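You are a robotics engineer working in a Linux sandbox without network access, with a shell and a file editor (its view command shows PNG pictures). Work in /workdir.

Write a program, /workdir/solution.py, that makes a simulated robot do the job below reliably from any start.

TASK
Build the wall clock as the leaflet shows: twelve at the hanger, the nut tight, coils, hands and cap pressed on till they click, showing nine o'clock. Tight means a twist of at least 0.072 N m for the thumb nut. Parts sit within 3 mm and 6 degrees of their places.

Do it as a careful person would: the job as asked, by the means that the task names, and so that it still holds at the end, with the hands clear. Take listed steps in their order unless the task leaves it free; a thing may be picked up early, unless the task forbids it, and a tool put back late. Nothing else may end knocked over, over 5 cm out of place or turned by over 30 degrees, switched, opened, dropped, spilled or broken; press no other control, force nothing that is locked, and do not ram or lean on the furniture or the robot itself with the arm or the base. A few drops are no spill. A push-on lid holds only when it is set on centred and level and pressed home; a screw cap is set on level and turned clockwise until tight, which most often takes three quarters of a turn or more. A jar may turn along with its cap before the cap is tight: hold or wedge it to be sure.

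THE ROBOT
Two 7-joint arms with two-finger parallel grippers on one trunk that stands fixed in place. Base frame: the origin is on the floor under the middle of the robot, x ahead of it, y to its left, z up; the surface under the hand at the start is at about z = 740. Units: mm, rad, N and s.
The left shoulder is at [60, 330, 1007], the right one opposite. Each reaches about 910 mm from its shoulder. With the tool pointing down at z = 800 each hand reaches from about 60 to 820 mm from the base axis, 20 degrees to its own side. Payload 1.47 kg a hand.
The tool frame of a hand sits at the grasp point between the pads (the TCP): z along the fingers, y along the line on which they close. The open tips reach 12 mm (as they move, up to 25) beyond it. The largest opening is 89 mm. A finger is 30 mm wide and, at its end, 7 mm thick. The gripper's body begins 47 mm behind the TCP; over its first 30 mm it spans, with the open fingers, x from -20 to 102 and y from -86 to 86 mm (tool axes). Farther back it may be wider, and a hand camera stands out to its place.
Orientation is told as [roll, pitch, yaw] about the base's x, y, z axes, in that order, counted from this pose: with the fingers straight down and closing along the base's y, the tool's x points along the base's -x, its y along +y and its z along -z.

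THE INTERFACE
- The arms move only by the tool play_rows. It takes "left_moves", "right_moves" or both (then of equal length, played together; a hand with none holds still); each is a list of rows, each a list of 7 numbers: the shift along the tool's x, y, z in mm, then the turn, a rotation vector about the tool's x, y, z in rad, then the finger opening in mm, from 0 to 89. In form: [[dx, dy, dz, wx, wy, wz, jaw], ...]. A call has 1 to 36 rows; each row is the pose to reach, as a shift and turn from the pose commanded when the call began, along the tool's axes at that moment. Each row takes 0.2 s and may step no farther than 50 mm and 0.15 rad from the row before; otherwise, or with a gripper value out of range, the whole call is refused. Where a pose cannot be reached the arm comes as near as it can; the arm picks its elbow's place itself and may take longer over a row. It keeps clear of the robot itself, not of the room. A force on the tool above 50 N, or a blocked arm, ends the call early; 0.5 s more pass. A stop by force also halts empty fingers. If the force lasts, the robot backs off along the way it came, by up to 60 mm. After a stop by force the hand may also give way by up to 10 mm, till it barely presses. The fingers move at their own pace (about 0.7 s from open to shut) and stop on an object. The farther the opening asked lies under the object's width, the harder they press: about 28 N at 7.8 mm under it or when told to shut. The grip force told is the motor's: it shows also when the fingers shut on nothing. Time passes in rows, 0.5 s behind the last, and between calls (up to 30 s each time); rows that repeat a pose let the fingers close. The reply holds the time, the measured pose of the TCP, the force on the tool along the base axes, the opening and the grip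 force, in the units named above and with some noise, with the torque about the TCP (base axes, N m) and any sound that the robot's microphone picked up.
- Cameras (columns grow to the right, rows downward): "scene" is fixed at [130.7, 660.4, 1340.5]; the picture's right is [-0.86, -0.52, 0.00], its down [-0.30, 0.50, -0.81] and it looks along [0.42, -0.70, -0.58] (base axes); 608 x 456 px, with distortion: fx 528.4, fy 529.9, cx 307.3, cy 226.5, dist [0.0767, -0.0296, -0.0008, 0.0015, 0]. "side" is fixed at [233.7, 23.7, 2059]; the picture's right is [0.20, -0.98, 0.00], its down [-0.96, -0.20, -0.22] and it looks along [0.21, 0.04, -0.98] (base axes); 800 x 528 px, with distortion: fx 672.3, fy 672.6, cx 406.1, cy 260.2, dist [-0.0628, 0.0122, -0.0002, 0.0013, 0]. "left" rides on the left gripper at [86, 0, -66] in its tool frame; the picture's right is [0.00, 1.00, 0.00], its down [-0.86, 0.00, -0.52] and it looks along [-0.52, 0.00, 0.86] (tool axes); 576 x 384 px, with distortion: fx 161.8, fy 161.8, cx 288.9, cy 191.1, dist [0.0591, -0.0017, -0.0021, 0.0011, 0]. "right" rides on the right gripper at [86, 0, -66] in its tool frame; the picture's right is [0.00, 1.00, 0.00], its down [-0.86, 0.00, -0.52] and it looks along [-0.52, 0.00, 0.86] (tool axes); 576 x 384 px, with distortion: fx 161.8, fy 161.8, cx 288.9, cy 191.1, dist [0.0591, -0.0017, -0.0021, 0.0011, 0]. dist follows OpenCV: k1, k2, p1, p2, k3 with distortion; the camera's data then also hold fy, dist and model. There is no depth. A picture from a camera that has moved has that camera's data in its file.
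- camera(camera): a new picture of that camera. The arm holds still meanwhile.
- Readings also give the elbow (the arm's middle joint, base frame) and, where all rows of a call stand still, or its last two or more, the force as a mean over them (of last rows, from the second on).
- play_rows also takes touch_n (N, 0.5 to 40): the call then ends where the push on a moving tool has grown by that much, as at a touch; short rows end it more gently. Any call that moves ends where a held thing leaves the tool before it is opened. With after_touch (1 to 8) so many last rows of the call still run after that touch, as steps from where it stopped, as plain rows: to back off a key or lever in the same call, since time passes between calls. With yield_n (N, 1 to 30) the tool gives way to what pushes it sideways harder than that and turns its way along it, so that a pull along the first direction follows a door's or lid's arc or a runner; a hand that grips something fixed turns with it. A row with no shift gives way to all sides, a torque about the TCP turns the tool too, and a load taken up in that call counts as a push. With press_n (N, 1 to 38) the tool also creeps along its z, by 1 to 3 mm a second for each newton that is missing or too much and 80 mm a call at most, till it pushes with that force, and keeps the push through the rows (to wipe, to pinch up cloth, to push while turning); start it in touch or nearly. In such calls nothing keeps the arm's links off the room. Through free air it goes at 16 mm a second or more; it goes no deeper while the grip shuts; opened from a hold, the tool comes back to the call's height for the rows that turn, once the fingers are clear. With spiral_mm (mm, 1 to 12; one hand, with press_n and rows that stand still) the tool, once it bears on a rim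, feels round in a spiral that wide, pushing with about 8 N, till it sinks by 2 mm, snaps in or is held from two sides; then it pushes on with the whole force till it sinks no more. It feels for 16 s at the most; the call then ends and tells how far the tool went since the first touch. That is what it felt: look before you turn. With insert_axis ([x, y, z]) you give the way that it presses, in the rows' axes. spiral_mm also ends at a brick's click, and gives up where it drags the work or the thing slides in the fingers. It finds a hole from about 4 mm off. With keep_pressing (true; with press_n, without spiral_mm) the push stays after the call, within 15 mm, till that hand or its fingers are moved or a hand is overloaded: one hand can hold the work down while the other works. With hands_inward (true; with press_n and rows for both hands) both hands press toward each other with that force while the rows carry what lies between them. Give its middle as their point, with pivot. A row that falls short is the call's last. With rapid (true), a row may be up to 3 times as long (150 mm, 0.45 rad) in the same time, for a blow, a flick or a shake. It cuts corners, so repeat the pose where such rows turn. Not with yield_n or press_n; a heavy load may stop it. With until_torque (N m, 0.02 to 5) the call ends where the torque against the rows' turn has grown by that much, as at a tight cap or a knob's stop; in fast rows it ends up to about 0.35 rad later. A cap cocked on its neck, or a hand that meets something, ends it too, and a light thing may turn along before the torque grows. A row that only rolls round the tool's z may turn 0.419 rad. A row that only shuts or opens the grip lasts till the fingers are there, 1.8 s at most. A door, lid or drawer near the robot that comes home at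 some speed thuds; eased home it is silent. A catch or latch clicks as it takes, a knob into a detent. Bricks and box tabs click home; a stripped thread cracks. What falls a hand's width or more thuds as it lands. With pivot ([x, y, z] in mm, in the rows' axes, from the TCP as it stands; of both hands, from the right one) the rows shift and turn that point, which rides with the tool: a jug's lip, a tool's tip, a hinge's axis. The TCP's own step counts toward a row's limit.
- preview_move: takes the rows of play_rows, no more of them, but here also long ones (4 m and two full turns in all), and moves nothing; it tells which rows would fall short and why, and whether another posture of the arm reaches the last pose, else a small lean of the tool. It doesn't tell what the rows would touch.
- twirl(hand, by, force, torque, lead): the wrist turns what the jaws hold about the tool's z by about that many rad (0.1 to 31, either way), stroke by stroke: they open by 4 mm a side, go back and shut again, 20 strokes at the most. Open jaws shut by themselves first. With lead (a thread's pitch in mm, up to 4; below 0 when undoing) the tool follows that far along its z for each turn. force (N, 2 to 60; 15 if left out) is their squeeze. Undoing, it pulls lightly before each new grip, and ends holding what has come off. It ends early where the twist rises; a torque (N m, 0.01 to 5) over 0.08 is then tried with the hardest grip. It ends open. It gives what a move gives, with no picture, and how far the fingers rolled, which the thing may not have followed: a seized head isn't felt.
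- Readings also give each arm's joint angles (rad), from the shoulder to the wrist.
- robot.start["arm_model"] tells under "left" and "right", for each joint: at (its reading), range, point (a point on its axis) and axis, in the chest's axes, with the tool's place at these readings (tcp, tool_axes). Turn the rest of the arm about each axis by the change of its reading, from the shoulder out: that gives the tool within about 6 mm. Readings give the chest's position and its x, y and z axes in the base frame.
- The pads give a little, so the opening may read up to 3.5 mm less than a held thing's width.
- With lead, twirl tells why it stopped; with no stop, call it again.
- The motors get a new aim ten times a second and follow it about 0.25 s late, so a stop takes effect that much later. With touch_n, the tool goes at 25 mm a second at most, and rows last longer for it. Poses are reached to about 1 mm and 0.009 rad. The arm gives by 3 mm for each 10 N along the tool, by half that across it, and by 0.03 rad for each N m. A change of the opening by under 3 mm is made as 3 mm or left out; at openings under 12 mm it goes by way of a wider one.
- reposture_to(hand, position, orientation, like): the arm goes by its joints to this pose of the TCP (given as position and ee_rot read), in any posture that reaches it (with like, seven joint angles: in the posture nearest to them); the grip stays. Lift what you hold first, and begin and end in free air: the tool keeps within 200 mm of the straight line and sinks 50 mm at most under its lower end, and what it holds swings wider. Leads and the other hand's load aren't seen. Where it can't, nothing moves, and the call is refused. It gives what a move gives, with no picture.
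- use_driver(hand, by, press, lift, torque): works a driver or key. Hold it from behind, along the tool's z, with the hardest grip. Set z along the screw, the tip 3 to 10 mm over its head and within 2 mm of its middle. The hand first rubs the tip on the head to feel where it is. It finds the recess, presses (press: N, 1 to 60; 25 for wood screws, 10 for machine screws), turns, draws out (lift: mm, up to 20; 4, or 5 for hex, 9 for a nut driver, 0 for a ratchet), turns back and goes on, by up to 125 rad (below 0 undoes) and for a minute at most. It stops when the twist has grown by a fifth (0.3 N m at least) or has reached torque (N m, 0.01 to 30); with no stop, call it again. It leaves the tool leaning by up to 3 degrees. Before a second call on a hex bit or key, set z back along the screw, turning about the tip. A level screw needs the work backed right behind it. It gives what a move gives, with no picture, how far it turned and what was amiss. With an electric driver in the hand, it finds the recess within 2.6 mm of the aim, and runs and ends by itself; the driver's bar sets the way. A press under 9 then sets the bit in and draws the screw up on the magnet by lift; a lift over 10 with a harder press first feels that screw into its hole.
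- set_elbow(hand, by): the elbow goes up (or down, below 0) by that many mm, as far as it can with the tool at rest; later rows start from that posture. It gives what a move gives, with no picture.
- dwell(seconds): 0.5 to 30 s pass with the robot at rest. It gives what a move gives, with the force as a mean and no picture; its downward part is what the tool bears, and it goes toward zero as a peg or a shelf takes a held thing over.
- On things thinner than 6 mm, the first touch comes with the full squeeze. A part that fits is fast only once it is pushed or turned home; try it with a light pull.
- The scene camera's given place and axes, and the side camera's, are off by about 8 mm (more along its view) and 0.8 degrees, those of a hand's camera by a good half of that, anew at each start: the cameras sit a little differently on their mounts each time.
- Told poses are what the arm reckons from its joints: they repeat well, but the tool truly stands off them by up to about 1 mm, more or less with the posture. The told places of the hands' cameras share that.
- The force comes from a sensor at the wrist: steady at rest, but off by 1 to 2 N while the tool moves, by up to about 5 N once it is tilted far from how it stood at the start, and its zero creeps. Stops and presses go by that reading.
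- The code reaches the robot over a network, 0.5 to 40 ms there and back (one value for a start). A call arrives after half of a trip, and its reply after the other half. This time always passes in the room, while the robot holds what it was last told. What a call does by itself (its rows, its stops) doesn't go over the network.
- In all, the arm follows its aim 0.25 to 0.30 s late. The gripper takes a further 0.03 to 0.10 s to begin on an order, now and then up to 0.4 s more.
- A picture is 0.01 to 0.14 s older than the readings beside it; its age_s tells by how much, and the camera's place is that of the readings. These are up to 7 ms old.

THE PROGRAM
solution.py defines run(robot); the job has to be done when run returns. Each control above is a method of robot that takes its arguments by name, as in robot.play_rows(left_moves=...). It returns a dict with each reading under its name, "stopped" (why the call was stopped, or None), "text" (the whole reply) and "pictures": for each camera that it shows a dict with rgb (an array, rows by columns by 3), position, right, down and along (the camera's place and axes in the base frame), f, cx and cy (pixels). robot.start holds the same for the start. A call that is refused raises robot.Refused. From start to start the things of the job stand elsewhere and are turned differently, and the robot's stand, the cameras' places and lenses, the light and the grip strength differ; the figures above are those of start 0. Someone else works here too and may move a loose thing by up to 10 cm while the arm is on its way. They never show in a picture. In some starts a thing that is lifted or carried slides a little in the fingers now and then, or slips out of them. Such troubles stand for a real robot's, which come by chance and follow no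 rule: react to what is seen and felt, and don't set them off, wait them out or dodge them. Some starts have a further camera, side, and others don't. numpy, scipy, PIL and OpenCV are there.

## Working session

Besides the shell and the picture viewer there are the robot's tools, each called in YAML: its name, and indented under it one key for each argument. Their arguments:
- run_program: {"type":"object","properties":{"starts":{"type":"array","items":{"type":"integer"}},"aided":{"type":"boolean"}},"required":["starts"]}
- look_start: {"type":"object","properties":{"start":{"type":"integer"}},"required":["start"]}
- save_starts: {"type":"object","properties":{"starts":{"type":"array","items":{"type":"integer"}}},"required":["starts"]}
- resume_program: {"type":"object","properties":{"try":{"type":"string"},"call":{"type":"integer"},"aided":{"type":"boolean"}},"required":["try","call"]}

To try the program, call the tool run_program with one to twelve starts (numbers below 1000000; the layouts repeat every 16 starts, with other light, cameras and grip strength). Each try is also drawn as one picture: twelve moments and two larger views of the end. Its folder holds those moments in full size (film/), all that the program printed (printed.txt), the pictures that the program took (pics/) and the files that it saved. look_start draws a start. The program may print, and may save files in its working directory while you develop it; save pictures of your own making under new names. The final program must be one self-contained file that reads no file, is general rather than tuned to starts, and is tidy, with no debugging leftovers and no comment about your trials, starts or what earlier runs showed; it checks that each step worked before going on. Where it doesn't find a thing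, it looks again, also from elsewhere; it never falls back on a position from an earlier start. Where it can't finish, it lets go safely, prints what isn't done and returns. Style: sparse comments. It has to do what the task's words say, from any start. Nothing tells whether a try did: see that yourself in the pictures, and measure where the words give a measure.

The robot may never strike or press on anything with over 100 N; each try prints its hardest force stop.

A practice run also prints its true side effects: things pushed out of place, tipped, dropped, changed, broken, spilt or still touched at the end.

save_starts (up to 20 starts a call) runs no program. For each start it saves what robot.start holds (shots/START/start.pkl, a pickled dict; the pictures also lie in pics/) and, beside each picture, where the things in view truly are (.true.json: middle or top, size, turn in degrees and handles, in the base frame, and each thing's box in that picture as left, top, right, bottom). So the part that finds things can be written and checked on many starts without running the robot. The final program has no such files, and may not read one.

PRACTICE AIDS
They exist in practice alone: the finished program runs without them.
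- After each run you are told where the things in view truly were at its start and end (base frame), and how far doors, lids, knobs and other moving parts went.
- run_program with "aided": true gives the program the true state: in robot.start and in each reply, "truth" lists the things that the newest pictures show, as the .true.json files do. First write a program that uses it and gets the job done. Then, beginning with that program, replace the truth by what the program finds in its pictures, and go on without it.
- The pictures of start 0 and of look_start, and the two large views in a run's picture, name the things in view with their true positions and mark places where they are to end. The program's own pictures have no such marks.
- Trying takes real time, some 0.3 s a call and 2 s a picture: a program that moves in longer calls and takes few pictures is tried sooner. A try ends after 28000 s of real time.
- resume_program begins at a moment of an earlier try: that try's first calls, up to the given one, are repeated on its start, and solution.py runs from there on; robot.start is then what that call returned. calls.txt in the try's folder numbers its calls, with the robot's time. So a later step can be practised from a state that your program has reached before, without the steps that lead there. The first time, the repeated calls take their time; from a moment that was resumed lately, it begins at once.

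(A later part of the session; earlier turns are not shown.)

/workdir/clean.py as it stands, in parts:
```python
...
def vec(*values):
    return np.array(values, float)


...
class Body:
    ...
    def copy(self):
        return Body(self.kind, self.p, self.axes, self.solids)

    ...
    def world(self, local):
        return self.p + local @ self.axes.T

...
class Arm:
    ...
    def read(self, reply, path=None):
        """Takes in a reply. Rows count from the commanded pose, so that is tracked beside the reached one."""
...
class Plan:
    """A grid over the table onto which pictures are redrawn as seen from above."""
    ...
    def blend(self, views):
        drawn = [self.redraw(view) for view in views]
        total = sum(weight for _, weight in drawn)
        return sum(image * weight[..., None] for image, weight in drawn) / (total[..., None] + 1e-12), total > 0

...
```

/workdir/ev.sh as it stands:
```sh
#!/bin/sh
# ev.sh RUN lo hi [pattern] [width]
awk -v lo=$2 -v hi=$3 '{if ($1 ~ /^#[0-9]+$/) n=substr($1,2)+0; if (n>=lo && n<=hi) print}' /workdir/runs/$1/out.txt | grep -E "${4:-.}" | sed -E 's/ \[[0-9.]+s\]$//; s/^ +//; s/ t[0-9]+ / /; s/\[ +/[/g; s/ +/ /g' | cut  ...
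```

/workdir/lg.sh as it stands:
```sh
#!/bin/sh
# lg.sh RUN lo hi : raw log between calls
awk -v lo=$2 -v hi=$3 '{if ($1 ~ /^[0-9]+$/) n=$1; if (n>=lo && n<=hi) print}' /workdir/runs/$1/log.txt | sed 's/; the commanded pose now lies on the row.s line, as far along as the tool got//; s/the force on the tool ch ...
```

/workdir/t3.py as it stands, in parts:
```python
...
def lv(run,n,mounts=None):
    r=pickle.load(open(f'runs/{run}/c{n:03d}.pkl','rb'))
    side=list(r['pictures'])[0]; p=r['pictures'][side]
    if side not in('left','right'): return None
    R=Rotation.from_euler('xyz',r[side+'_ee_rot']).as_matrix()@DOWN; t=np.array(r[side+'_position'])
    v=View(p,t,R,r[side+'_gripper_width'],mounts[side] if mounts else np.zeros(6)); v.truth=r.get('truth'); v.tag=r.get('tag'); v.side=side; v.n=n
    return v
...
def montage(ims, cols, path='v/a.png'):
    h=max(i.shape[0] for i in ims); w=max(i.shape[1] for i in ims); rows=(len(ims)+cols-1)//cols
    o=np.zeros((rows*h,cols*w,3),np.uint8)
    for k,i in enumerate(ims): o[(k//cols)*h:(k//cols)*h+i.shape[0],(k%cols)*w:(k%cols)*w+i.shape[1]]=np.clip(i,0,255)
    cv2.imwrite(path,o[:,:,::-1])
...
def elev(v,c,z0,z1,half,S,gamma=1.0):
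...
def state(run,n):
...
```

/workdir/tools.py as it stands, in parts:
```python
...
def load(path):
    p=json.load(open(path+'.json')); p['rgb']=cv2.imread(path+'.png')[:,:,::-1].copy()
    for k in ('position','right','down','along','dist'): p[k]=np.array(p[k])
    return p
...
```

```bash
cd /workdir && cat p5_find.py p6_read.py
```

```text
class Plan:
    """A grid over the table onto which pictures are redrawn as seen from above."""

    def __init__(self, centre, yaw, xs, ys, cell, level):
        x, y = np.meshgrid(np.arange(*xs, cell), np.arange(*ys, cell), indexing="ij")
        self.points = centre * vec(1, 1, 0) + np.stack([x, y, 0 * x], -1) @ spin(UP * yaw).T
        self.points[..., 2] = level(self.points)
        self.cell = cell

    def redraw(self, view, blockers=()):
        """Log colours, and a weight that is 0 where the view doesn't show the surface."""
        rays = view.place - self.points
        valid = view.sees(self.points) & (rays[..., 2] > 0.45 * np.linalg.norm(rays, axis=-1))
        for body in blockers:
            near = valid & (apart(self.points, body.p) < 260)
            climb = rays[near] / rays[near][:, 2:]
            valid[near] = np.min([body.distance(self.points[near] + rise * climb) for rise in range(0, 56, 5)], 0) > 4
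        weight = valid * (rays[..., 2] / np.linalg.norm(rays, axis=-1)) ** 4 / np.linalg.norm(rays, axis=-1)
        return np.log(view.colours(self.points) + 12), weight

    def blend(self, views):
        drawn = [self.redraw(view) for view in views]
        total = sum(weight for _, weight in drawn)
        return sum(image * weight[..., None] for image, weight in drawn) / (total[..., None] + 1e-12), total > 0

    def largest(self, mask, close=5):
        mask = cv2.morphologyEx(mask.astype(np.uint8), cv2.MORPH_CLOSE, np.ones((close, close)))
        count, labels, stats, _ = cv2.connectedComponentsWithStats(cv2.morphologyEx(mask, cv2.MORPH_OPEN, np.ones((3, 3))))
        return self.points[labels == 1 + stats[1:, 4].argmax()] if count > 1 else np.zeros((0, 3))


def tones(image):
    """Brightness, warmth and greenness of log colours."""
    red, green, blue = np.moveaxis(image, -1, 0)
    return np.stack([(red + green + blue) / 3, red - blue, green - (red + blue) / 2], -1).astype(np.float32)


def contrast(image, valid, cell, gains):
    """How far each cell's tones stand off the surface around it, those tones, and that surface's."""
    nearest = ndimage.distance_transform_edt(~valid, return_distances=False, return_indices=True)
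    rough = cv2.GaussianBlur(image * valid[..., None], (0, 0), 8 / cell) / (
        cv2.GaussianBlur(valid.astype(np.float32), (0, 0), 8 / cell)[..., None] + 1e-9)
    filled = np.where(valid[..., None], image, rough[tuple(nearest)])
    coded = np.uint8(np.clip((filled - 2.4) * 78, 0, 255))
    ground = tones(cv2.medianBlur(coded, int(24 / cell) * 2 + 1) / 78 + 2.4)
    seen = cv2.GaussianBlur(tones(filled), (0, 0), 0.7)
    gap = np.linalg.norm((seen - ground) * gains, axis=-1)
    for axis in (0, 1):
        stride, length = round(9 / cell), seen.shape[axis]
        stripe = np.median([np.take(seen, np.clip(np.arange(length) + k * stride, 0, length - 1), axis) for k in range(-7, 8)], 0)
        gap = np.minimum(gap, np.linalg.norm((seen - stripe) * gains, axis=-1) * 1.2)
    return gap, seen, ground


# Darkness, least warmth, contrast 5 to 10 mm out, and darkness of the middle.
LOOKS = {"coil": (-0.22, 0.3, 0.45, -0.05), "nut": (-0.48, 0.62, 0.56, -0.8), "cap": (-0.13, 0.17, 0.17, 0.05),
         "hour": (-0.6, -0.8, 0.55, -0.8), "minute": (-0.85, 0.08, 0.4, -0.85)}


class Spot(Body):
    """Something small that lies there, and how unlike each kind of part it looks."""

    def __init__(self, p, look=None):
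        super().__init__("spot", p)
        self.unlike = {kind: 2.5 if look is None else np.linalg.norm(np.subtract(look, usual) / vec(0.15, 0.17, 0.1, 0.25))
                       for kind, usual in LOOKS.items()}


def find_spots(plan, views, blockers, least=0.14):
    """On the clock's face only colour counts, so that its numerals aren't taken for things."""
    on_face = plan.points[..., 2] > LOOSE_TOP
    gains = np.where(on_face[..., None], vec(0, 1.2, 2.2), vec(1, 1.5, 2))
    total, stand, seen, offs = np.full(on_face.shape, 1e-12), 0, 0, 0
    for view in views:
        image, weight = plan.redraw(view, blockers)
        if not weight.any():
            continue
        gap, tone, ground = contrast(image, weight > 0, plan.cell, gains)
        weight = weight * cv2.erode(np.uint8(weight > 0), np.ones((3, 3)))
        total, stand = total + weight, stand + weight * np.minimum(gap, 0.6)
        seen, offs = seen + weight[..., None] * tone, offs + weight[..., None] * (tone - ground)
    stand, seen, offs = stand / total, seen / total[..., None], offs / total[..., None]
    smooth = cv2.GaussianBlur(stand, (0, 0), 4 / plan.cell)
    peaks = (smooth == ndimage.maximum_filter(smooth, int(11 / plan.cell) * 2 + 1)) & (smooth > least)
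    spots = []
    for index in map(tuple, np.argwhere(peaks)):
        weight = stand ** 2 * (apart(plan.points, plan.points[index]) < 13)
        p = (plan.points * weight[..., None]).sum((0, 1)) / weight.sum()
        away = apart(plan.points, p)
        disc, ring = away < 8, (away > 5) & (away < 10)
        look = (np.percentile(offs[disc, 0], 25), np.percentile(seen[disc, 1], 20), np.median(stand[ring]),
                np.median(offs[away < 3, 0]))
        spots.append(Spot(vec(*p[:2], plan.points[index][2] - 4), None if on_face[index] else look))
    return spots


def slide(body, views, shifts, others=()):
    """Moves the body by whichever shift lays its edges best on the pictures' and scores it."""
    total, count = np.zeros(len(shifts)), 1e-9
    for view in views:
        points, tangents = seen_edges(body, view, others)
        if len(points) > 3:
            every = 1 + len(points) // 150
            points, tangents = points[::every], tangents[::every]
            pixels, _, twice = view.edge_normals(points, tangents)
            rates = np.stack([view.project(points + axis) - view.project(points - axis) for axis in np.eye(3) / 2])
            found = sample(view.soft_tensor, pixels + np.tensordot(shifts, rates, 1))
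            total += np.maximum(np.einsum("spk,pk->sp", found, np.float32(twice)), 0).sum(1)
            count += len(points)
    body.p, body.score = body.p + shifts[total.argmax()], total.max() / count
    return body


def best_of(bodies):
    return max(bodies, key=lambda body: body.score)


def grid(span, step, heights=(0,)):
    steps = np.arange(-span, span + 0.01, step)
    return vec(*[(x, y, z) for x in steps for y in steps for z in heights if math.hypot(x, y) <= 1.1 * span])


def resting(kind, axes, centre, level):
    body = Body(kind, 0 * UP, axes)
    body.p = vec(*(centre - body.middle)[:2], level - body.skin()[:, 2].min())
    return body


def tipped_axes(tilts, around):
    return [leaning(towards, rad(tilt)) for tilt in tilts
            for towards in np.linspace(0, 2 * math.pi, 1 + int(around * math.sin(rad(tilt))), endpoint=False)]


def colour_cue(body, views):
    """Credit for a dark hole and a pale pearl wherever this pose would show them, a debit where they are missing."""
    def tone(view, points):
        return tones(np.log(view.colours(points) + 12))

    credit = 0.0
    for view in views:
        eye = unit(view.place - body.p)
        facing = -eye @ body.axes[:, 2]
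        if body.kind in ("coil", "cap") and facing > 0.2 and view.sees(body.p):
            radii = (1.3, 7) if body.kind == "coil" else (0.6, 3.3)
            hole, ring = (np.median(tone(view, body.world(circle(0 * UP, r)[:, :3]))[:, 0]) for r in radii)
            credit += min(1, facing / 0.6) * np.clip((ring - hole - 0.12) / 0.3, -0.6, 1)
        pearl = body.world(11.9 * UP)
        if body.kind == "coil" and facing < 0.2 and view.sees(pearl):
            patch = tone(view, np.vstack([circle(pearl, r, eye)[:, :3] for r in (1.5, 3)]))
            wood = tone(view, body.world(circle(8 * UP, 8)[:, :3]))
            credit += np.clip((np.median(wood[:, 1]) - np.percentile(patch[:, 1], 75) - 0.06) / 0.15, -1, 1)
    return 0.15 * credit / len(views)


def colour_mask(kind, view, around):
    """The pixels that are blue, for the hour hand, or else black."""
    tone = tones(np.log(view.rgb + 12))
    light, warm, green = np.moveaxis(tone, -1, 0)
    ground = np.percentile(sample(light, view.project(around)), 60)
    return np.uint8(warm < -0.45 if kind == "hour" else (light < ground - 0.55) & (abs(warm) < 0.45) & (green > -0.17))


def patch_at(mask, view, points):
    """The connected patch of the mask on which most of the points fall."""
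    labels = cv2.connectedComponents(mask * view.open)[1]
    hit = sample(np.float32(labels), view.project(points).round()).astype(int)
    return labels == (np.bincount(hit[hit > 0]).argmax() if hit.any() else -1)


def hand_guesses(kind, centre, views):
    """Carves the clock hand out of the space by the views, and lays the model along it either way round."""
    cells = centre + np.stack(np.meshgrid(*[np.arange(-48, 48, 1.5)] * 2, np.arange(-11, 45, 1.5)), -1)
    hits, misses = np.zeros((2, *cells.shape[:3]))
    for view in views:
        pixels = view.project(cells)
        shown = sample(view.open, pixels) > 0
        hit = sample(colour_mask(kind, view, centre + grid(30, 5)), pixels) > 0
        hits, misses = hits + (shown & hit), misses + (shown & ~hit)
    guesses = []
    for share in (9, 2.6):
        labels, _ = ndimage.label((hits >= 2) & (hits > share * misses), np.ones((3, 3, 3)))
        near = labels[(apart(cells, centre) < 14) & (labels > 0)]
        if len(near) < 20:
            continue
        cloud = cells[labels == np.bincount(near).argmax()]
        along = np.linalg.svd(cloud - cloud.mean(0), full_matrices=False)[2][0]
        for way, roll in itertools.product((along, -along), (0, 25, -25, 60, -60, 100, -100, 150, -150, 180)):
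            hub = cloud.mean(0) + way * (np.percentile((cloud - cloud.mean(0)) @ way, 2) + 6)
            side = unit(np.cross(UP, way))
            axes = np.c_[way, side, np.cross(way, side)] @ spin(vec(rad(roll), 0, 0))
            guesses.append(Body(kind, hub - 3 * axes[:, 2], axes))
    return guesses


def box_guesses(centre, views):
    """Poses of the movement, however it lies, whose box casts outlines like the black patches in the views."""
    ways = vec(*[heading(k * math.pi / 8)[:2] for k in range(16)])
    outlines, across, through = [], 1e-6 * np.eye(3), 1e-6 * centre
    for view in views:
        mask = cv2.morphologyEx(colour_mask("movement", view, centre + grid(80, 10)), cv2.MORPH_OPEN, np.ones((7, 7)))
        patch = patch_at(mask, view, centre + grid(30, 3, (5, 20)))
        if patch.any():
            reach = (np.argwhere(patch)[:, ::-1] @ ways.T).max(0)
            ray = view.rays(reach @ ways / 8)
            off_ray = np.eye(3) - np.outer(ray, ray)
            outlines.append((view, reach))
            across, through = across + off_ray, through + off_ray @ view.place
    if len(outlines) < 2:
        return []
    middle = np.linalg.solve(across, through)
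    turns = Rotation.random(4000, 0).as_matrix()
    corners = middle + vec(*itertools.product((-27.5, 27.5), (-27.5, 27.5), (-7.5, 7.5))) @ turns.transpose(0, 2, 1)
    misfit = sum(np.abs((view.project(corners) @ ways.T).max(1) - reach).sum(1) for view, reach in outlines)
    alike = [turns[k] @ spin(vec(flip, 0, 0)) @ spin(UP * quarter * math.pi / 2)
             for k in np.argsort(misfit)[:3] for flip in (0, math.pi) for quarter in range(4)]
    return [fit(Body("movement", middle - axes @ MIDDLES["movement"], axes), views, (6, 4, 3)) for axes in alike]


def upright_guesses(kind, centre, bench, views):
    """Finds the hub or the shaft by itself, then turns the part about it."""
    core, others = SHAFT if kind == "movement" else SOLIDS[kind][:1], bench.screens(centre)
    cores = [slide(Body(kind, vec(*place[:2], level), solids=core), views, grid(9, 1.3), others)
             for place in centre + grid(28, 14) for level in set(bench.level_at(place + grid(8, 8)))]
    p = fit(best_of(cores), views, (1.5, 1), SHIFTS[:2], others).p
    turned = [slide(Body(kind, p, spin(UP * rad(yaw))), views, grid(0, 1), others) for yaw in range(0, 360, 3)]
    return sorted(turned, key=lambda body: -body.score)[:2]


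def settle(body, views, freedom, others):
    fit(body, views, (2.5, 1.8, 1.2), freedom, others)
    again = slide(body.copy(), views, grid(1.5, 0.5, (-1, -0.5, 0, 0.5, 1) if freedom[:, 2].any() else (0,)), others)
    return best_of(fit(one, views, (1.2, 0.8, 0.8), freedom, others) for one in (body, again))


def locate(kind, centre, bench, views):
    """Poses of such a part near centre, the one that the views bear out best first."""
    others, levels = bench.screens(centre), bench.level_at(centre + grid(14, 7))
    low, top = max(levels.min(), bench.level_at(centre) - 12), min(levels.max(), bench.level_at(centre) + 12)
    centre = vec(*centre[:2], top)
    if kind == "movement":
        guesses, shifts = upright_guesses(kind, centre, bench, views) + box_guesses(centre, views), grid(2, 1, (-1, 0, 1))
    elif kind in POINTING:
        guesses = hand_guesses(kind, centre, views) + upright_guesses(kind, centre, bench, views)
        shifts = grid(3, 1, (-2, -1, 0, 1, 2))
    else:
        tilts = {"coil": (0, 20, 40, 90, 120, 140, 160), "nut": (0, 20, 40, 65, 90), "cap": (0, 180)}[kind]
        guesses = [resting(kind, axes, centre, top) for axes in tipped_axes(tilts, 15)]
        shifts = grid(9, 1.3, {low - top, *np.arange(0, low - top, -2.5)})
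    for body in guesses:
        slide(body, views, shifts, others)
        body.score += colour_cue(body, views)
    guesses.sort(key=lambda body: -body.score)
    fitted = [settle(body.copy(), views, SHIFTS if kind == "cap" else FREE, others) for body in guesses[:6]]
    if kind == "cap":
        middle = best_of(fitted).middle
        fitted = [fit(Body(kind, middle - 5 * axes[:, 2], axes), views, (0.8, 0.8), SHIFTS, others)
                  for axes in tipped_axes(range(60, 181, 15), 20)]
    fitted = [body for body in fitted if body.tilt > LEVEL or body.p[2] > bench.level_at(body.middle) + 3]
    for guess in sorted(guesses, key=lambda body: body.tilt > 0.3)[:3 if kind in ("movement", *POINTING) else 1]:
        for level in set(bench.level_at(guess.middle + grid(3, 3))):
            flat = slide(Body(kind, vec(*guess.p[:2], level), spin(UP * guess.yaw)), views, grid(4, 0.8), others)
            flat = settle(flat, views, FLAT, others)
            flat.score = fit(flat.copy(), views, (0.8, 0.8), SHIFTS, others).score + 0.025
            fitted.append(flat)
    for body in fitted:
        gap = bench.support(body.skin()).min()
        body.score += colour_cue(body, views) - 0.03 * max(0, gap - 0.8, -gap - 1.5)
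    return sorted(fitted, key=lambda body: -body.score)


def rough_face(centre, views):
    """Where the face lies, flat or aslant, by the outline of its pink plate within the rim."""
    eyes, rays = np.zeros((2, 0, 3))
    for view in views:
        green = cv2.GaussianBlur(tones(np.log(view.rgb + 12))[..., 2], (0, 0), 0.8)
        disc = centre + grid(70, 7)
        pink = np.percentile(sample(green, view.project(disc)), 20)
        patch = patch_at(np.uint8(green < pink + 0.14), view, disc)
        for contour in cv2.findContours(np.uint8(patch), cv2.RETR_EXTERNAL, cv2.CHAIN_APPROX_NONE)[0]:
            pixels = contour[sample(cv2.erode(view.open, np.ones((9, 9))), contour[:, 0]) > 0, 0]
            if len(pixels) and pink < -0.1:
                eyes, rays = np.vstack([eyes, [view.place] * len(pixels)]), np.vstack([rays, view.rays(pixels)])

    def misses(pose):
        axes = spin(vec(*pose[3:], 0) / 70)
        starts, ways = (eyes - pose[:3]) @ axes, rays @ axes
        return np.max([apart(starts + ways * (z - starts[:, 2:]) / ways[:, 2:], 0) for z in (4, 12)], 0) - 74

    pose = vec(*centre, 0, 0)
    for scale in (8, 3, 1) if len(rays) else ():
        pose = least_squares(misses, pose, loss="cauchy", f_scale=scale).x
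    return Body("face", pose[:3], spin(vec(*pose[3:], 0) / 70))


def read_overview(bench, views, ignored=()):
    """Finds the board, the case, the face and the movement; tells whether the first three are in sight."""
    plan = Plan(vec(0, 0, 0), 0, (280, 960), (-420, 580), 3.0, lambda points: BOARD_TOP)
    image, valid = plan.blend(views)
    tone = tones(image)
    _, warm, green = np.moveaxis(tone - np.median(tone[valid], 0), -1, 0)
    cells = plan.largest(valid & (green - warm / 2 > 0.2) & (green > 0.05), 15)
    if len(cells) * plan.cell ** 2 < 0.5 * 280 * 560:
        return False
    centre, sides, angle = cv2.minAreaRect(np.float32(cells[:, :2]))
    board = Body("board", vec(*centre, BOARD_TOP), spin(UP * wrap(rad(angle + 90 * (sides[0] > sides[1])), math.pi)))
    bench.board = fit(slide(board, views, grid(12, 2)), views, freedom=FLAT)
    local = (plan.points - board.p) @ board.axes
    near = valid & (np.abs(local[..., 0] + 70) < 245) & (np.abs(local[..., 1]) < 420)
    pink = plan.largest(near & (green < -0.17))
    if len(pink) * plan.cell ** 2 < 6000:
        return False
    face = rough_face(pink.mean(0) + 15 * UP, views)
    if bench.face_on:
        bench.face.p[:2] = bench.case.p[:2] = face.p[:2]
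        return True
    bench.face = face
    if not bench.case or apart(bench.face.p, board.world(CASE_PLACE)) > 165:
        cases = [Body("case", board.world(CASE_PLACE), spin(UP * rad(yaw))) for yaw in range(0, 360, 6)]
        bench.case = fit(best_of(slide(case, views, grid(14, 2)) for case in cases), views, freedom=FLAT)
    for place in ignored:
        near &= apart(plan.points, place) > 45
    lump = () if bench.movement_in else grey_lump(bench, plan, views, near)
    if len(lump):
        bench.movement = rough_movement(lump.mean(0))
    return True


def rough_movement(place):
    return Body("movement", place, solids=[Tube(45, 0, 56)])


def grey_lump(bench, plan, views, near):
    """The movement is black but glossy, so it is told by being darker than, or of another hue than, all that it may lie on."""
    points, total, count = plan.points, 0, 1e-9
    on_board, from_face = bench.board.distance(points - UP) < 0, apart(points, bench.face.p)
    surfaces = on_board, near & ~on_board, apart(points, bench.case.p) < 75, from_face < 75
    for view in views:
        image, weight = plan.redraw(view)
        tone, shown = tones(image), (weight > 0) & (image.max(-1) < math.log(260))
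        usual = vec(*[np.median(tone[surface & shown], 0) for surface in surfaces if shown[surface].any()]).reshape(-1, 3)
        hue = np.linalg.norm((tone[..., None, 1:] - usual[:, 1:]) * (1, 1.6), axis=-1)
        odd = (hue + 0.3 * np.maximum(usual[:, 0] - tone[..., :1] - 0.4, 0)).min(-1, initial=0.35)
        total, count = total + odd * shown, count + shown
    lump = near & (total / count > 0.19) & (abs(from_face - 78) > 8) & (apart(points, bench.case.world(vec(90, 0, 0))) > 22)
    return plan.largest(cv2.morphologyEx(np.uint8(lump), cv2.MORPH_OPEN, np.ones((7, 7))))


def blockers(bench):
    """The big things, whose images would otherwise be taken for small ones."""
    case, face, on = bench.case, bench.face, bench.face_on
    things = [Body("case", case.p, case.axes, [Tube(81, 0, 36, 72 * on), box((70, 106), (-14, 14), (0, 21), 50)]),
              Body("face", face.p, face.axes, face.solids[2:] if on else [Tube(82, -10, 14)])]
    return things + bench.surroundings() + ([bench.movement] if bench.movement else [])


def read_survey(bench, views):
    plan = Plan(bench.board.p, bench.board.yaw, (-370, 180), (-460, 400), 1.5, lambda points: bench.level_at(points) + 4)
    bench.spots = find_spots(plan, views, blockers(bench))


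def update_spots(bench, views, kind, place):
    """Renews the spots around a place from close views, and gives the one there that looks most like this kind."""
    plan = Plan(place, bench.board.yaw, (-70, 70), (-70, 70), 1.0, lambda points: bench.level_at(points) + 4)
    fresh = [spot for spot in find_spots(plan, views, blockers(bench)) if apart(spot.p, place) < 52]
    bench.spots = [spot for spot in bench.spots if apart(spot.p, place) > 48] + fresh
    fresh = [spot for spot in fresh if spot.unlike[kind] < 6]
    return min(fresh, key=lambda spot: spot.unlike[kind] + apart(spot.p, place) / 12).p if fresh else None


def identify(bench, kind, place, views):
    poses = locate(kind, place, bench, views)
    least = max(0.33, locate("nut", place, bench, views)[0].score) if kind == "coil" else 0.3 if kind == "cap" else 0.4
    return poses if poses[0].score > least else []


def find_dial(face, views):
    """The face's pose by its holes, with twelve at the gold mark on its rim."""
    rough = rough_face(face.p, views)
    angles = np.radians(np.arange(360))
    ring = rough.world(vec(*[radius * heading(angle) + 12.5 * UP for angle in angles for radius in (73.5, 75.5)]))
    warmth = np.ma.array([tones(np.log(view.colours(ring) + 12))[:, 1] for view in views], mask=[~view.sees(ring) for view in views])
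    warmth = np.ma.median(warmth, 0).filled(-1).reshape(-1, 2).min(1)
    twelve = angles[ndimage.uniform_filter1d(warmth, 5, mode="wrap").argmax()]
    guesses = [Body("dial", rough.p, rough.axes @ spin(UP * (twelve + rad(turn)))) for turn in range(-4, 5)]
    return fit(best_of(slide(dial, views, grid(4, 0.8, (-2, 0, 2))) for dial in guesses), views, (2, 1.5, 1, 0.8))


def hinge(body, point, axis):
    return np.r_[np.cross(axis, body.middle - point), axis]


def held_as_seen(body, view):
    """How the part lies in the fingers, where it can have sunk and turned but hardly shifted."""
    kind, sinks = body.kind, np.arange(-12, 3, 0.4)[:, None] * UP
    if kind == "dial":
        seen = fit(body.copy(), [view], (3, 2, 1.2, 0.8, 0.8))
    else:
        turning, point = kind in (*POINTING, "movement"), body.world(GRIPS[kind][1])
        turns = np.radians(np.arange(-14, 15, 2)) if turning else [0]
        seen = best_of(slide(Body(kind, body.p, spin(UP * turn) @ body.axes), [view], sinks) for turn in turns)
        hinges = [hinge(seen, point, axis) for axis in (UP, view.tool[:, 1]) if turning]
        fit(seen, [view], (1.5, 1, 0.8), np.array([FREE[2], np.r_[view.tool[:, 1], 0, 0, 0], *hinges]))
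    if seen.score < 0.2 or np.linalg.norm(seen.p - body.p) > (7 if kind == "movement" else 2.8) or seen.tilt > rad(6):
        raise Trouble(f"the {NAMES[kind]} has slid in the fingers")
    if kind in ("dial", "movement"):
        return seen
    return Body(kind, vec(*body.p[:2], seen.p[2]), spin(UP * seen.yaw))


def on_post(kind, seat, views, clock):
    """The part, if it is seen on or over its seat."""
    yaws = np.radians(np.arange(0, 360, 4)) if kind in POINTING else [0]
    shifts = grid(0.7, 0.7, np.arange(-1, 10, 0.6))
    body = best_of(slide(Body(kind, seat, spin(UP * yaw)), views, shifts, [clock]) for yaw in yaws)
    fit(body, views, (1.2, 0.8, 0.8), FREE[[0, 1, 2, 5]], [clock])
    return body if body.score > (0.32 if kind == "cap" else 0.22) else None


def topped(nut, top):
    """The nut looks the same either way up, so it is turned to match the way its top was last known to point."""
    return nut if nut.axes[:, 2] @ top >= 0 else Body("nut", nut.world(7.5 * UP), nut.axes @ spin(vec(math.pi, 0, 0)))
```

```bash
cd /workdir && ./lg.sh 023_start12 519 534 330; ./ev.sh 023_start12 920 3000 'examine cap at \[55. -14|feel|Once|plan_' 200 | head -60; cat s18.py
```

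```text
519 camera left ('examine', 'cap', 505)
   >>> locate cap p[ 554.6 -147.3  752. ] yaw 8.0 tilt 0 sc 0.59 | err [ 0.6  0.7 -0.3] T0 [1.5s]
520 left=(30, [30.68, -21.49, -6.61, 0.6, 0.11, 2.72, 4.0]) -> 1341.7 [554.7, -146.8, 796.6] [0.004, -0.002, 2.377] [0.0, -0.2, -0.2] [0.05, 0.0, -0.01] 3.2 0.0 []
521 left=(1, [0.04, 0.08, 0.01, 0.0, 0.0, 0.0, 4.0]) -> 1342.5 [554.7, -146.9, 796.7] [0.004, -0.002, 2.377] [0.4, -0.4, -0.1] [0.09, 0.06, 0.0] 3.2 0.1 []
522 left=(17, [0.01, -0.01, 22.0, 0.0, 0.0, 0.0, 4.0]) touch_n=2.5 -> 1344.6 [554.7, -147.3, 787.4] [0.004, -0.002, 2.377] [0.4, -0.2, 0.3] [0.05, 0.05, 0.0] 3.2 0.1 ["stopped in row 8 (left hand): TOUCH"]
   >>> lower short 12.89 foot None F [ 0.4 -0.2  0.3] [0.0s]
523 left=(2, [-0.02, 0.03, -9.09, 0.0, 0.0, 0.0, 4.0]) -> 1345.6 [554.6, -146.9, 796.5] [0.004, -0.002, 2.377] [0.0, 0.2, 0.0] [-0.01, -0.01, -0.01] 3.2 0.0 []
524 left=(3, [0.01, 26.05, 0.04, 0.0, 0.0, 0.0, 4.0]) -> 1346.7 [536.4, -166.5, 796.5] [0.004, -0.002, 2.377] [0.5, 0.0, 0.1] [0.03, 0.06, -0.01] 3.2 0.0 []
525 left=(17, [-0.02, -0.11, 22.0, 0.0, 0.0, 0.0, 4.0]) touch_n=2.5 -> 1350.6 [536.5, -166.6, 776.8] [0.004, -0.002, 2.377] [-0.3, -0.1, 0.8] [0.06, -0.02, -0.01] 3.2 0.2 ["stopped in row 17 (left hand): TOUCH"]
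   >>> lower short 2.29 foot None F [-0.3 -0.1  0.8] [0.0s]
526 left=(4, [-0.09, -0.02, -19.73, 0.0, 0.0, 0.0, 4.0]) -> 1352.0 [536.5, -166.2, 796.9] [0.004, 0.0, 2.377] [0.0, 0.0, -0.2] [0.03, -0.02, -0.01] 3.2 0.0 []
   >>> feel_cap cap p[ 554.6 -147.3  752. ] yaw 8.0 tilt 0 sc 0.59 | err [ 0.6  0.7 -0.3] T0 <- tilt 0 [0.0s]
   >>> examine cap at [ 556. -148.  752.] -> cap p[ 554.6 -147.3  752. ] yaw 8.0 tilt 0 sc 0.59 | err [ 0.6  0.7 -0.3] T0 [4.2s]
   >>> plan_fitting az -45 lean 0 x_up 0.00 pt [ 0.   0.  21.5] jaw 25 [0.1s]
527 left=(10, [0.03, -26.0, -5.99, 0.0, 0.0, 0.02, 24.8]) -> 1354.6 [554.4, -146.7, 802.1] [-0.003, 0.001, 2.359] [0.1, -0.3, 0.2] [0.08, 0.0, -0.01] 25.2 0.0 []
528 camera left ('seize', 'cap', 526)
   >>>   fit1 cap shift [0.  0.4 0. ] tool [-0.2 -0.3  0. ] sc 0.49
529 left=(11, [0.09, 0.06, 23.94, 0.0, 0.0, 0.0, 24.8]) touch_n=4.0 -> 1357.6 [554.5, -147.5, 781.3] [-0.003, 0.001, 2.359] [0.1, 0.2, 0.6] [0.0, 0.04, -0.01] 25.2 0.1 ["stopped in row 11 (left hand): TOUCH"]
530 left=(4, [0.01, -0.04, -40.0, 0.0, 0.0, 0.0, 24.8]) -> 1359.0 [554.4, -147.4, 820.8] [-0.003, 0.001, 2.359] [-0.3, 0.0, -0.3] [0.04, -0.03, -0.01] 25.2 0.1 []
   >>> recover done [0.0s]
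531 left=(25, [-100.54, -225.12, -23.05, 0.43, -0.28, 1.95, 89.0]) -> 1364.6 [642.8, 82.9, 844.6] [-0.004, -0.44, 0.373] [0.2, -0.4, 0.3] [0.07, 0.04, 0.02] 88.8 0.2 []
532 camera left ('sight_post', '', 530)
533 left=(25, [46.23, 40.23, -21.59, -1.0, -0.0, -2.14, 89.0]) -> 1370.2 [580.9, 101.3, 845.2] [-0.004, -0.434, 2.725] [0.2, -0.1, 0.0] [0.05, 0.02, 0.0] 88.8 0.0 []
534 camera left ('sight_post', '', 530)
#1191 feel_cap cap p[554.5 -147.2 752. ] yaw 38.0 tilt 0 sc 0.57 | err [0.5 0.8 -0.3] T0 <- tilt 0
#1191 plan_fitting az -45 lean 0 x_up 0.00 pt [0. 0. 21.5] jaw 25
Once more, as something is in the way of the fingers at the cap
Once more, as the cap isn't felt where it was seen
#1644 feel_cap cap p[554.5 -147.3 752. ] yaw 19.6 tilt 0 sc 0.58 | err [0.5 0.7 -0.3] T0 <- tilt 0
#1644 plan_fitting az -45 lean 0 x_up 0.00 pt [0. 0. 21.5] jaw 25
Once more, as something is in the way of the fingers at the cap
Once more, as the cap isn't felt where it was seen
#2007 feel_cap cap p[553.7 -151.7 754.7] yaw -5.0 tilt 60 sc 0.54 | err [0.6 1.2 -0.5] T0 <- tilt 0
#2007 plan_fitting None
#2030 feel_cap cap p[552.7 -149.3 755.8] yaw -13.9 tilt 60 sc 0.58 | err [0.2 0.4 0.6] T67 <- tilt 60
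#2030 plan_fitting None
Once more, as the cap isn't felt where it was seen
#2225 feel_cap cap p[554.3 -147.2 752. ] yaw 23.3 tilt 0 sc 0.60 | err [0.3 0.8 -0.3] T0 <- tilt 0
#2225 plan_fitting az -45 lean 0 x_up 0.00 pt [0. 0. 21.5] jaw 25
Once more, as something is in the way of the fingers at the cap
#2319 plan_fitting None
#2319 plan_ferry None None
Once more, as the fingers can't get at the cap
#2346 plan_fitting None
#2346 plan_ferry None None
Once more, as the fingers can't get at the cap
#2529 feel_cap cap p[554.4 -147.2 752. ] yaw -17.2 tilt 0 sc 0.57 | err [0.4 0.8 -0.3] T0 <- tilt 0
#2529 plan_fitting az -45 lean 0 x_up 0.00 pt [0. 0. 21.5] jaw 25
Once more, as something is in the way of the fingers at the cap
Once more, as the cap isn't felt where it was seen
#2988 feel_cap cap p[554.3 -147.1 752. ] yaw 34.4 tilt 0 sc 0.55 | err [0.3 0.9 -0.3] T0 <- tilt 0
#2988 plan_fitting az -45 lean 0 x_up 0.00 pt [0. 0. 21.5] jaw 25
Once more, as something is in the way of the fingers at the cap
exec(open('/workdir/t3.py').read())
run=sys.argv[1]; ns=list(map(int,sys.argv[2].split(',')))
ims=[]
for n in ns:
    im=lv(run,n).rgb.copy().astype(np.uint8); cv2.putText(im,str(n),(3,14),0,0.5,(255,255,0),1); ims.append(im)
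montage(ims,int(sys.argv[3]) if len(sys.argv)>3 else 2)
```

```bash
cd /workdir && python3 s18.py 023_start12 513,519,528,511
```

```text
(no output)
```

View /workdir/v/a.png

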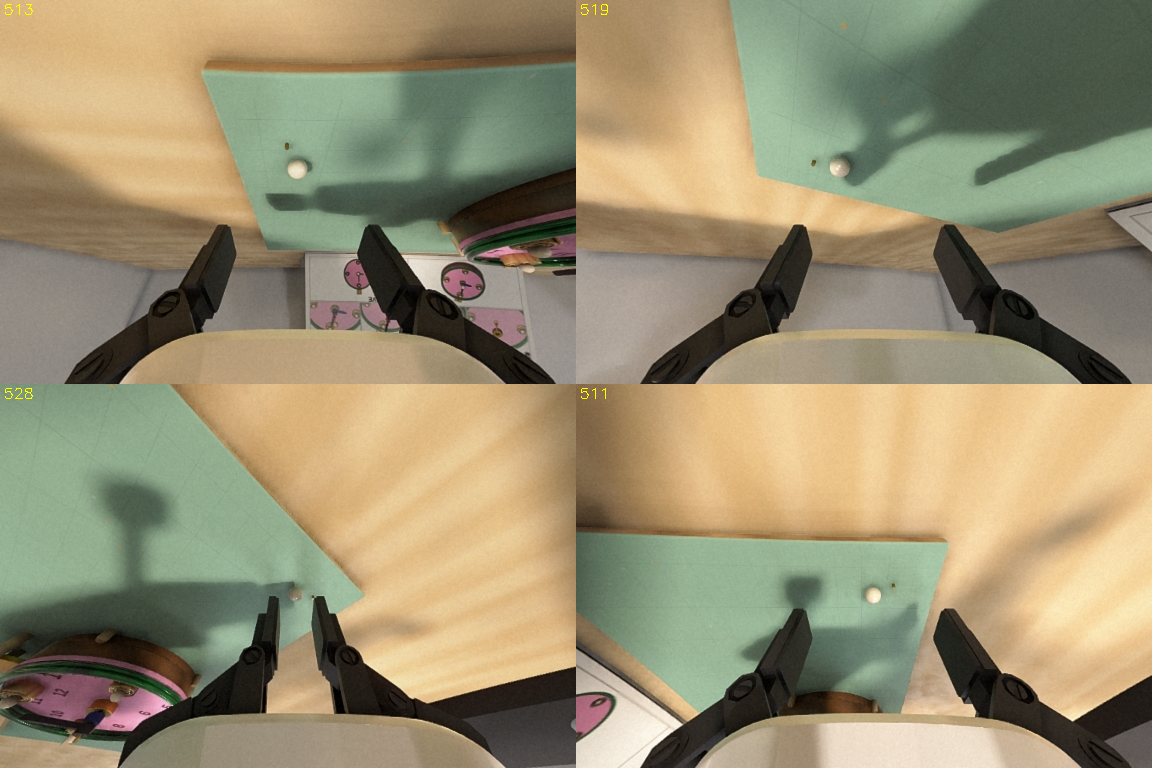

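```bash
cd /workdir && cat t3.py; ls runs/023_start12 | grep '^s.*pkl' | head -50 | tr '\n' ' '; sed -n 1,170p p2_shapes.py | grep -n "board\|SOLIDS" 
```

```text
import pickle, glob, re, sys, os, time
os.chdir('/workdir')
for _f in sorted(glob.glob('p[1-9]_*.py')): exec(compile(open(_f).read(),_f,'exec'))
np.set_printoptions(precision=2,suppress=True,linewidth=170)
DATA={2:'007_start2',**{s:f'008_start{s}' for s in (0,1,3,4,6,7,11,13,14,15)}}
def lv(run,n,mounts=None):
    r=pickle.load(open(f'runs/{run}/c{n:03d}.pkl','rb'))
    side=list(r['pictures'])[0]; p=r['pictures'][side]
    if side not in('left','right'): return None
    R=Rotation.from_euler('xyz',r[side+'_ee_rot']).as_matrix()@DOWN; t=np.array(r[side+'_position'])
    v=View(p,t,R,r[side+'_gripper_width'],mounts[side] if mounts else np.zeros(6)); v.truth=r.get('truth'); v.tag=r.get('tag'); v.side=side; v.n=n
    return v
def views(run,mounts=None,tag=None):
    out=[]
    for l in open(f'runs/{run}/log.txt'):
        w=l.split()
        if w[1]=='camera' and w[2] in('left','right') and (tag is None or tag in l): out.append(lv(run,int(w[0]),mounts))
    return out
def group(vs):
    g={}
    for v in vs:
        if isinstance(v.tag,tuple): g.setdefault((v.tag[0],tuple(v.tag[1])),[]).append(v)
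    return g
def montage(ims, cols, path='v/a.png'):
    h=max(i.shape[0] for i in ims); w=max(i.shape[1] for i in ims); rows=(len(ims)+cols-1)//cols
    o=np.zeros((rows*h,cols*w,3),np.uint8)
    for k,i in enumerate(ims): o[(k//cols)*h:(k//cols)*h+i.shape[0],(k%cols)*w:(k%cols)*w+i.shape[1]]=np.clip(i,0,255)
    cv2.imwrite(path,o[:,:,::-1])
def zoom(v,c,half,S,pts=(),gamma=1.0,text=None):
    u0,v0=np.clip(np.round(v.project(np.array(c,float))).astype(int),0,[576,384])-half
    pad=cv2.copyMakeBorder(v.rgb,200,200,200,200,0)
    im=np.clip(cv2.resize(pad[v0+200:v0+200+2*half,u0+200:u0+200+2*half],None,fx=S,fy=S,interpolation=cv2.INTER_CUBIC),0,255)
    im=(255*(im/255.)**gamma).astype(np.uint8)
    cols=[(255,0,0),(0,0,255),(255,0,255),(0,200,255),(255,255,0),(0,255,0)]
    for k,P in enumerate(pts):
        for uv in (v.project(np.array(P,float).reshape(-1,3))-[u0,v0]+0.5)*S-0.5: cv2.circle(im,tuple(np.round(uv).astype(int)),1,cols[k%6],-1)
    if text: cv2.putText(im,str(text),(2,11),0,0.4,(255,255,0),1)
    return im
def elev(v,c,z0,z1,half,S,gamma=1.0):
    d=v.place-np.array([c[0],c[1],0]); d[2]=0; d=unit(d); e=np.cross(UP,d)
    a,b=np.meshgrid(np.arange(-half,half,1/S),np.arange(z1,z0,-1/S))
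    uv=v.project(vec(c[0],c[1],0)+a[...,None]*e+b[...,None]*UP).astype(np.float32)
    im=(255*(np.clip(cv2.remap(v.rgb,uv[...,0],uv[...,1],cv2.INTER_CUBIC),0,255)/255)**gamma).astype(np.uint8)
    for z in range(z0,z1):
        if z%2==0:
            for y in range(-half+half%2,half,2): cv2.circle(im,(int((y+half)*S),int((z1-z)*S)),2 if (z%10==0 or y==0) else 1,(255,0,0) if z%10==0 else (0,0,255),-1)
    return im
MOUNTS=pickle.load(open('mounts.pkl','rb'))
KIND={'hour coil':'coil','thumb nut':'nut','pearl cap':'cap','hour hand':'hour','minute hand':'minute','clock movement':'movement'}
def true_body(t):
    k=KIND[t['name']]; yaw=rad(t['yaw'])+{'hour':math.pi,'minute':math.pi/2,'movement':math.pi/2}.get(k,0)
    off={'hour':12.5,'minute':20,'movement':-8}.get(k,0)
    return Body(k,vec(*t['centre'][:2],t['foot_top_z'][0])-off*heading(yaw),spin(UP*yaw))
def truth_of(vs,name,c):
    ts=[t for v in vs for t in v.truth if t['name']==name]
    return min(ts,key=lambda t:np.linalg.norm(np.array(t['centre'])-c)) if ts else None
def ortho(v,b,z,xs,ys,S,gamma=0.7):
    x,y=np.meshgrid(np.arange(xs[0],xs[1],1/S),np.arange(ys[1],ys[0],-1/S))
    uv=v.project(b.world(np.stack([x,y,z+0*x],-1))).astype(np.float32)
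    im=(255*(np.clip(cv2.remap(v.rgb,uv[...,0],uv[...,1],cv2.INTER_CUBIC),0,255)/255)**gamma).astype(np.uint8)
    for xx in range(xs[0],xs[1],2):
        for yy in range(ys[0],ys[1],2): cv2.circle(im,(int((xx-xs[0])*S),int((ys[1]-yy)*S)),1 if xx%10==0 or yy==0 else 0,(255,0,0),-1)
    return im
def state(run,n):
    fs=sorted(glob.glob(f'runs/{run}/s[0-9]*.pkl')); f=min(fs,key=lambda f:abs(int(re.search(r's(\d+)\.pkl',f)[1])-n))
    d=pickle.load(open(f,'rb')); b=Bench()
    def mk(x):
        if x is None: return None
        o=Body(x[0],x[1],x[2]); o.solids=o.solids+[mk(s) for s in x[3]]; return o
    for k in('board','case','face','movement'): setattr(b,k,mk(d['bench'][k]))
    b.face_on=d['bench']['face_on']; b.movement_in=d['bench'].get('movement_in',False)
    for p,st,un in d['bench']['spots']:
        s=Spot(p); s.unlike=un; b.spots.append(s)
    return b,d['mounts']
def tagged(run,name,mounts=None):
    g={}
    for l in open(f'runs/{run}/log.txt'):
        w=l.split()
        if len(w)>3 and w[1]=='camera' and f"('{name}'" in l: g.setdefault(eval(l[l.index('('):]),[]).append(int(w[0]))
    return g
s006.pkl s030.pkl s050.pkl s059.pkl s067.pkl s084.pkl s092.pkl s1014.pkl s103.pkl s1030.pkl s1047.pkl s1065.pkl s1077.pkl s1093.pkl s1122.pkl s1136.pkl s115.pkl s1151.pkl s1166.pkl s1191.pkl s1201.pkl s1219.pkl s1236.pkl s124.pkl s1247.pkl s1265.pkl s1281.pkl s1311.pkl s1330.pkl s1349.pkl s135.pkl s1361.pkl s1377.pkl s1394.pkl s1421.pkl s143.pkl s1437.pkl s1455.pkl s1469.pkl s1501.pkl s1515.pkl s153.pkl s1532.pkl s1541.pkl s1555.pkl s1571.pkl s1600.pkl s1617.pkl s163.pkl s1644.pkl 97:        self.solids = solids or SOLIDS[kind]
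146:SOLIDS = {
147:    "board": [box((-140, 140), (-280, 280), (-12, 0), 8)],
```

```bash
cd /workdir && cat > s31.py <<'E'
exec(open('/workdir/t3.py').read())
ims=[]
for run,n,lo,hi in [('023_start12',505,487,505),('023_start12',636,606,636)]:
    b,m=state(run,n)
    vs=[lv(run,k,m) for k in range(lo,hi+1) if os.path.exists(f'runs/{run}/c{k:03d}.pkl')]
    print(b.board.p,b.board.yaw,len(vs))
    plan=Plan(b.board.p,b.board.yaw,(-150,150),(-290,290),0.5,lambda p:752+0*p[...,0])
    im,ok=plan.blend(vs); im=np.clip(np.exp(im)-12,0,255)[::-1,::-1].astype(np.uint8).copy()
    for x in range(-150,151,50): cv2.putText(im,str(x),(0,int((150-x)*2)+4),0,0.35,(255,0,0),1)
    for y in range(-250,251,50): cv2.putText(im,str(y),(int((290-y)*2)-8,10),0,0.35,(255,0,0),1)
    ims.append(im)
montage(ims,1)
E
python3 s31.py
```

```text
[642.59  91.35 752.  ] -0.000840792589771011 7
[642.59  91.35 752.  ] -0.000840792589771011 13
```

View /workdir/v/a.png

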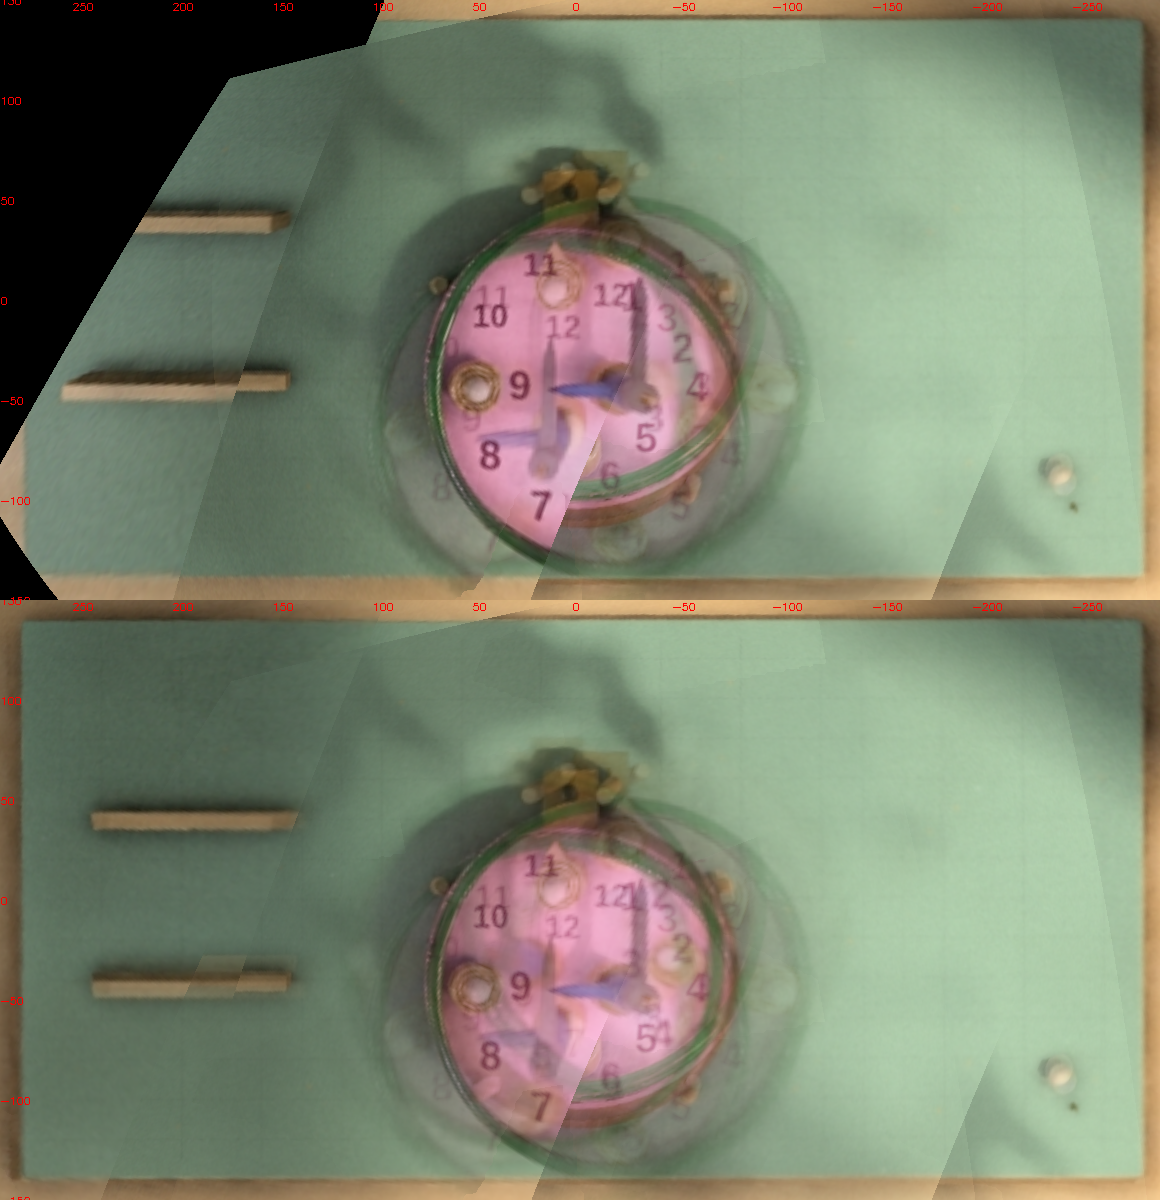

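```bash
cd /workdir && cat lay.py | head -20; python3 - <<'E'
import json,glob
for s in range(16):
    f=glob.glob(f'/workdir/shots/{s}/**/*scene*.true.json',recursive=True)
    d=json.load(open(f[0]))
    d=d if isinstance(d,list) else d.get('things',d)
    allt={}
    for g in glob.glob(f'/workdir/shots/{s}/**/*.true.json',recursive=True):
        e=json.load(open(g)); e=e if isinstance(e,list) else e.get('things',e)
        for t in e: allt[(t['name'],tuple(t['centre']))]=t
    b=[t for t in allt.values() if 'board' in t['name']][0]['centre']
    print(s,b[:2],[ (t['name'][-4:],round(t['centre'][0]-b[0]),round(t['centre'][1]-b[1]),round(t['centre'][2]),round(t.get('tilt',0))) for t in allt.values() if abs(t['centre'][0]-b[0]+100)<60 and abs(t['centre'][1]-b[1]+245)<60 or 'cap' in t['name']])
E
cat > s32.py <<'E'
exec(open('/workdir/t3.py').read())
ims=[]
for run,n,ks in [('023_start12',519,(507,509,511,513,515,517,519,528))]:
    b,m=state(run,n)
    for k in ks:
        if not os.path.exists(f'runs/{run}/c{k:03d}.pkl'): continue
        v=lv(run,k,m); c=b.board.world(vec(-100,-247,0))
        ims.append(elev(v,c,748,764,10,14,0.8))
montage(ims,4)
E
python3 s32.py
```

```text
import json,glob,numpy as np
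for s in range(16):
    T={}
    for f in glob.glob(f'shots/{s}/pics/*.true.json'):
        d=json.load(open(f)); d=d if isinstance(d,list) else d.get('things',d)
        for t in d: T[(t['name'],tuple(t['centre']))]=t
    T=list(T.values()); b=[t for t in T if t['name']=='green work board'][0]['centre']
    print(s,'board',b[:2],' | '.join('%s %d,%d,%d y%d%s'%(t['name'].split()[-1 if t['name'].split()[-1] not in('hand',) else 0][:4],*t['centre'],t['yaw'],' T%d'%t['tilt'] if t['tilt']>3 else '') for t in sorted(T,key=lambda t:t['name']) if t['name'] not in('green work board','clock case','pink clock face')))
0 [593.0, 90.0] [(' nut', -74, -228, 756, 0), (' cap', -232, -137, 746, 0)]
1 [593.0, 140.0] [(' nut', -89, -304, 744, 180), (' cap', -138, -221, 758, 0)]
2 [593.0, 90.0] [(' nut', -50, -245, 756, 0), (' cap', -152, -259, 746, 132)]
3 [693.0, 140.0] [(' nut', -50, -245, 756, 0), (' cap', -266, -165, 746, 0)]
4 [593.0, 140.0] [(' nut', -50, -245, 756, 0), (' cap', -70, -295, 746, 92)]
5 [643.0, 140.0] [(' nut', -50, -245, 756, 0), (' cap', -136, -239, 758, 0)]
6 [643.0, 140.0] [(' nut', -50, -245, 756, 0), (' cap', -91, -304, 746, 67)]
7 [643.0, 140.0] [(' nut', -59, -270, 756, 0), (' cap', -263, -210, 746, 0)]
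8 [643.0, 140.0] [('coil', -95, -211, 760, 0), (' nut', -50, -245, 756, 0), (' cap', -44, -319, 746, 0)]
9 [593.0, 90.0] [(' nut', -70, -250, 756, 0), (' cap', -262, -177, 746, 0)]
10 [643.0, 140.0] [('coil', -123, -192, 760, 0), (' nut', -95, -277, 756, 0), (' cap', -287, -185, 746, 0)]
11 [643.0, 40.0] [(' nut', -82, -256, 756, 0), (' cap', -173, -235, 746, 155)]
12 [643.0, 90.0] [(' nut', -67, -273, 756, 0), (' cap', -89, -238, 758, 0)]
13 [593.0, 140.0] [('coil', -153, -207, 753, 35), (' nut', -50, -245, 756, 0), (' cap', -117, -294, 746, 0)]
14 [643.0, 140.0] [(' nut', -66, -225, 756, 0), (' cap', -153, -252, 746, 0)]
15 [593.0, 140.0] [(' nut', -50, -245, 756, 0), (' cap', -128, -221, 758, 0)]
```

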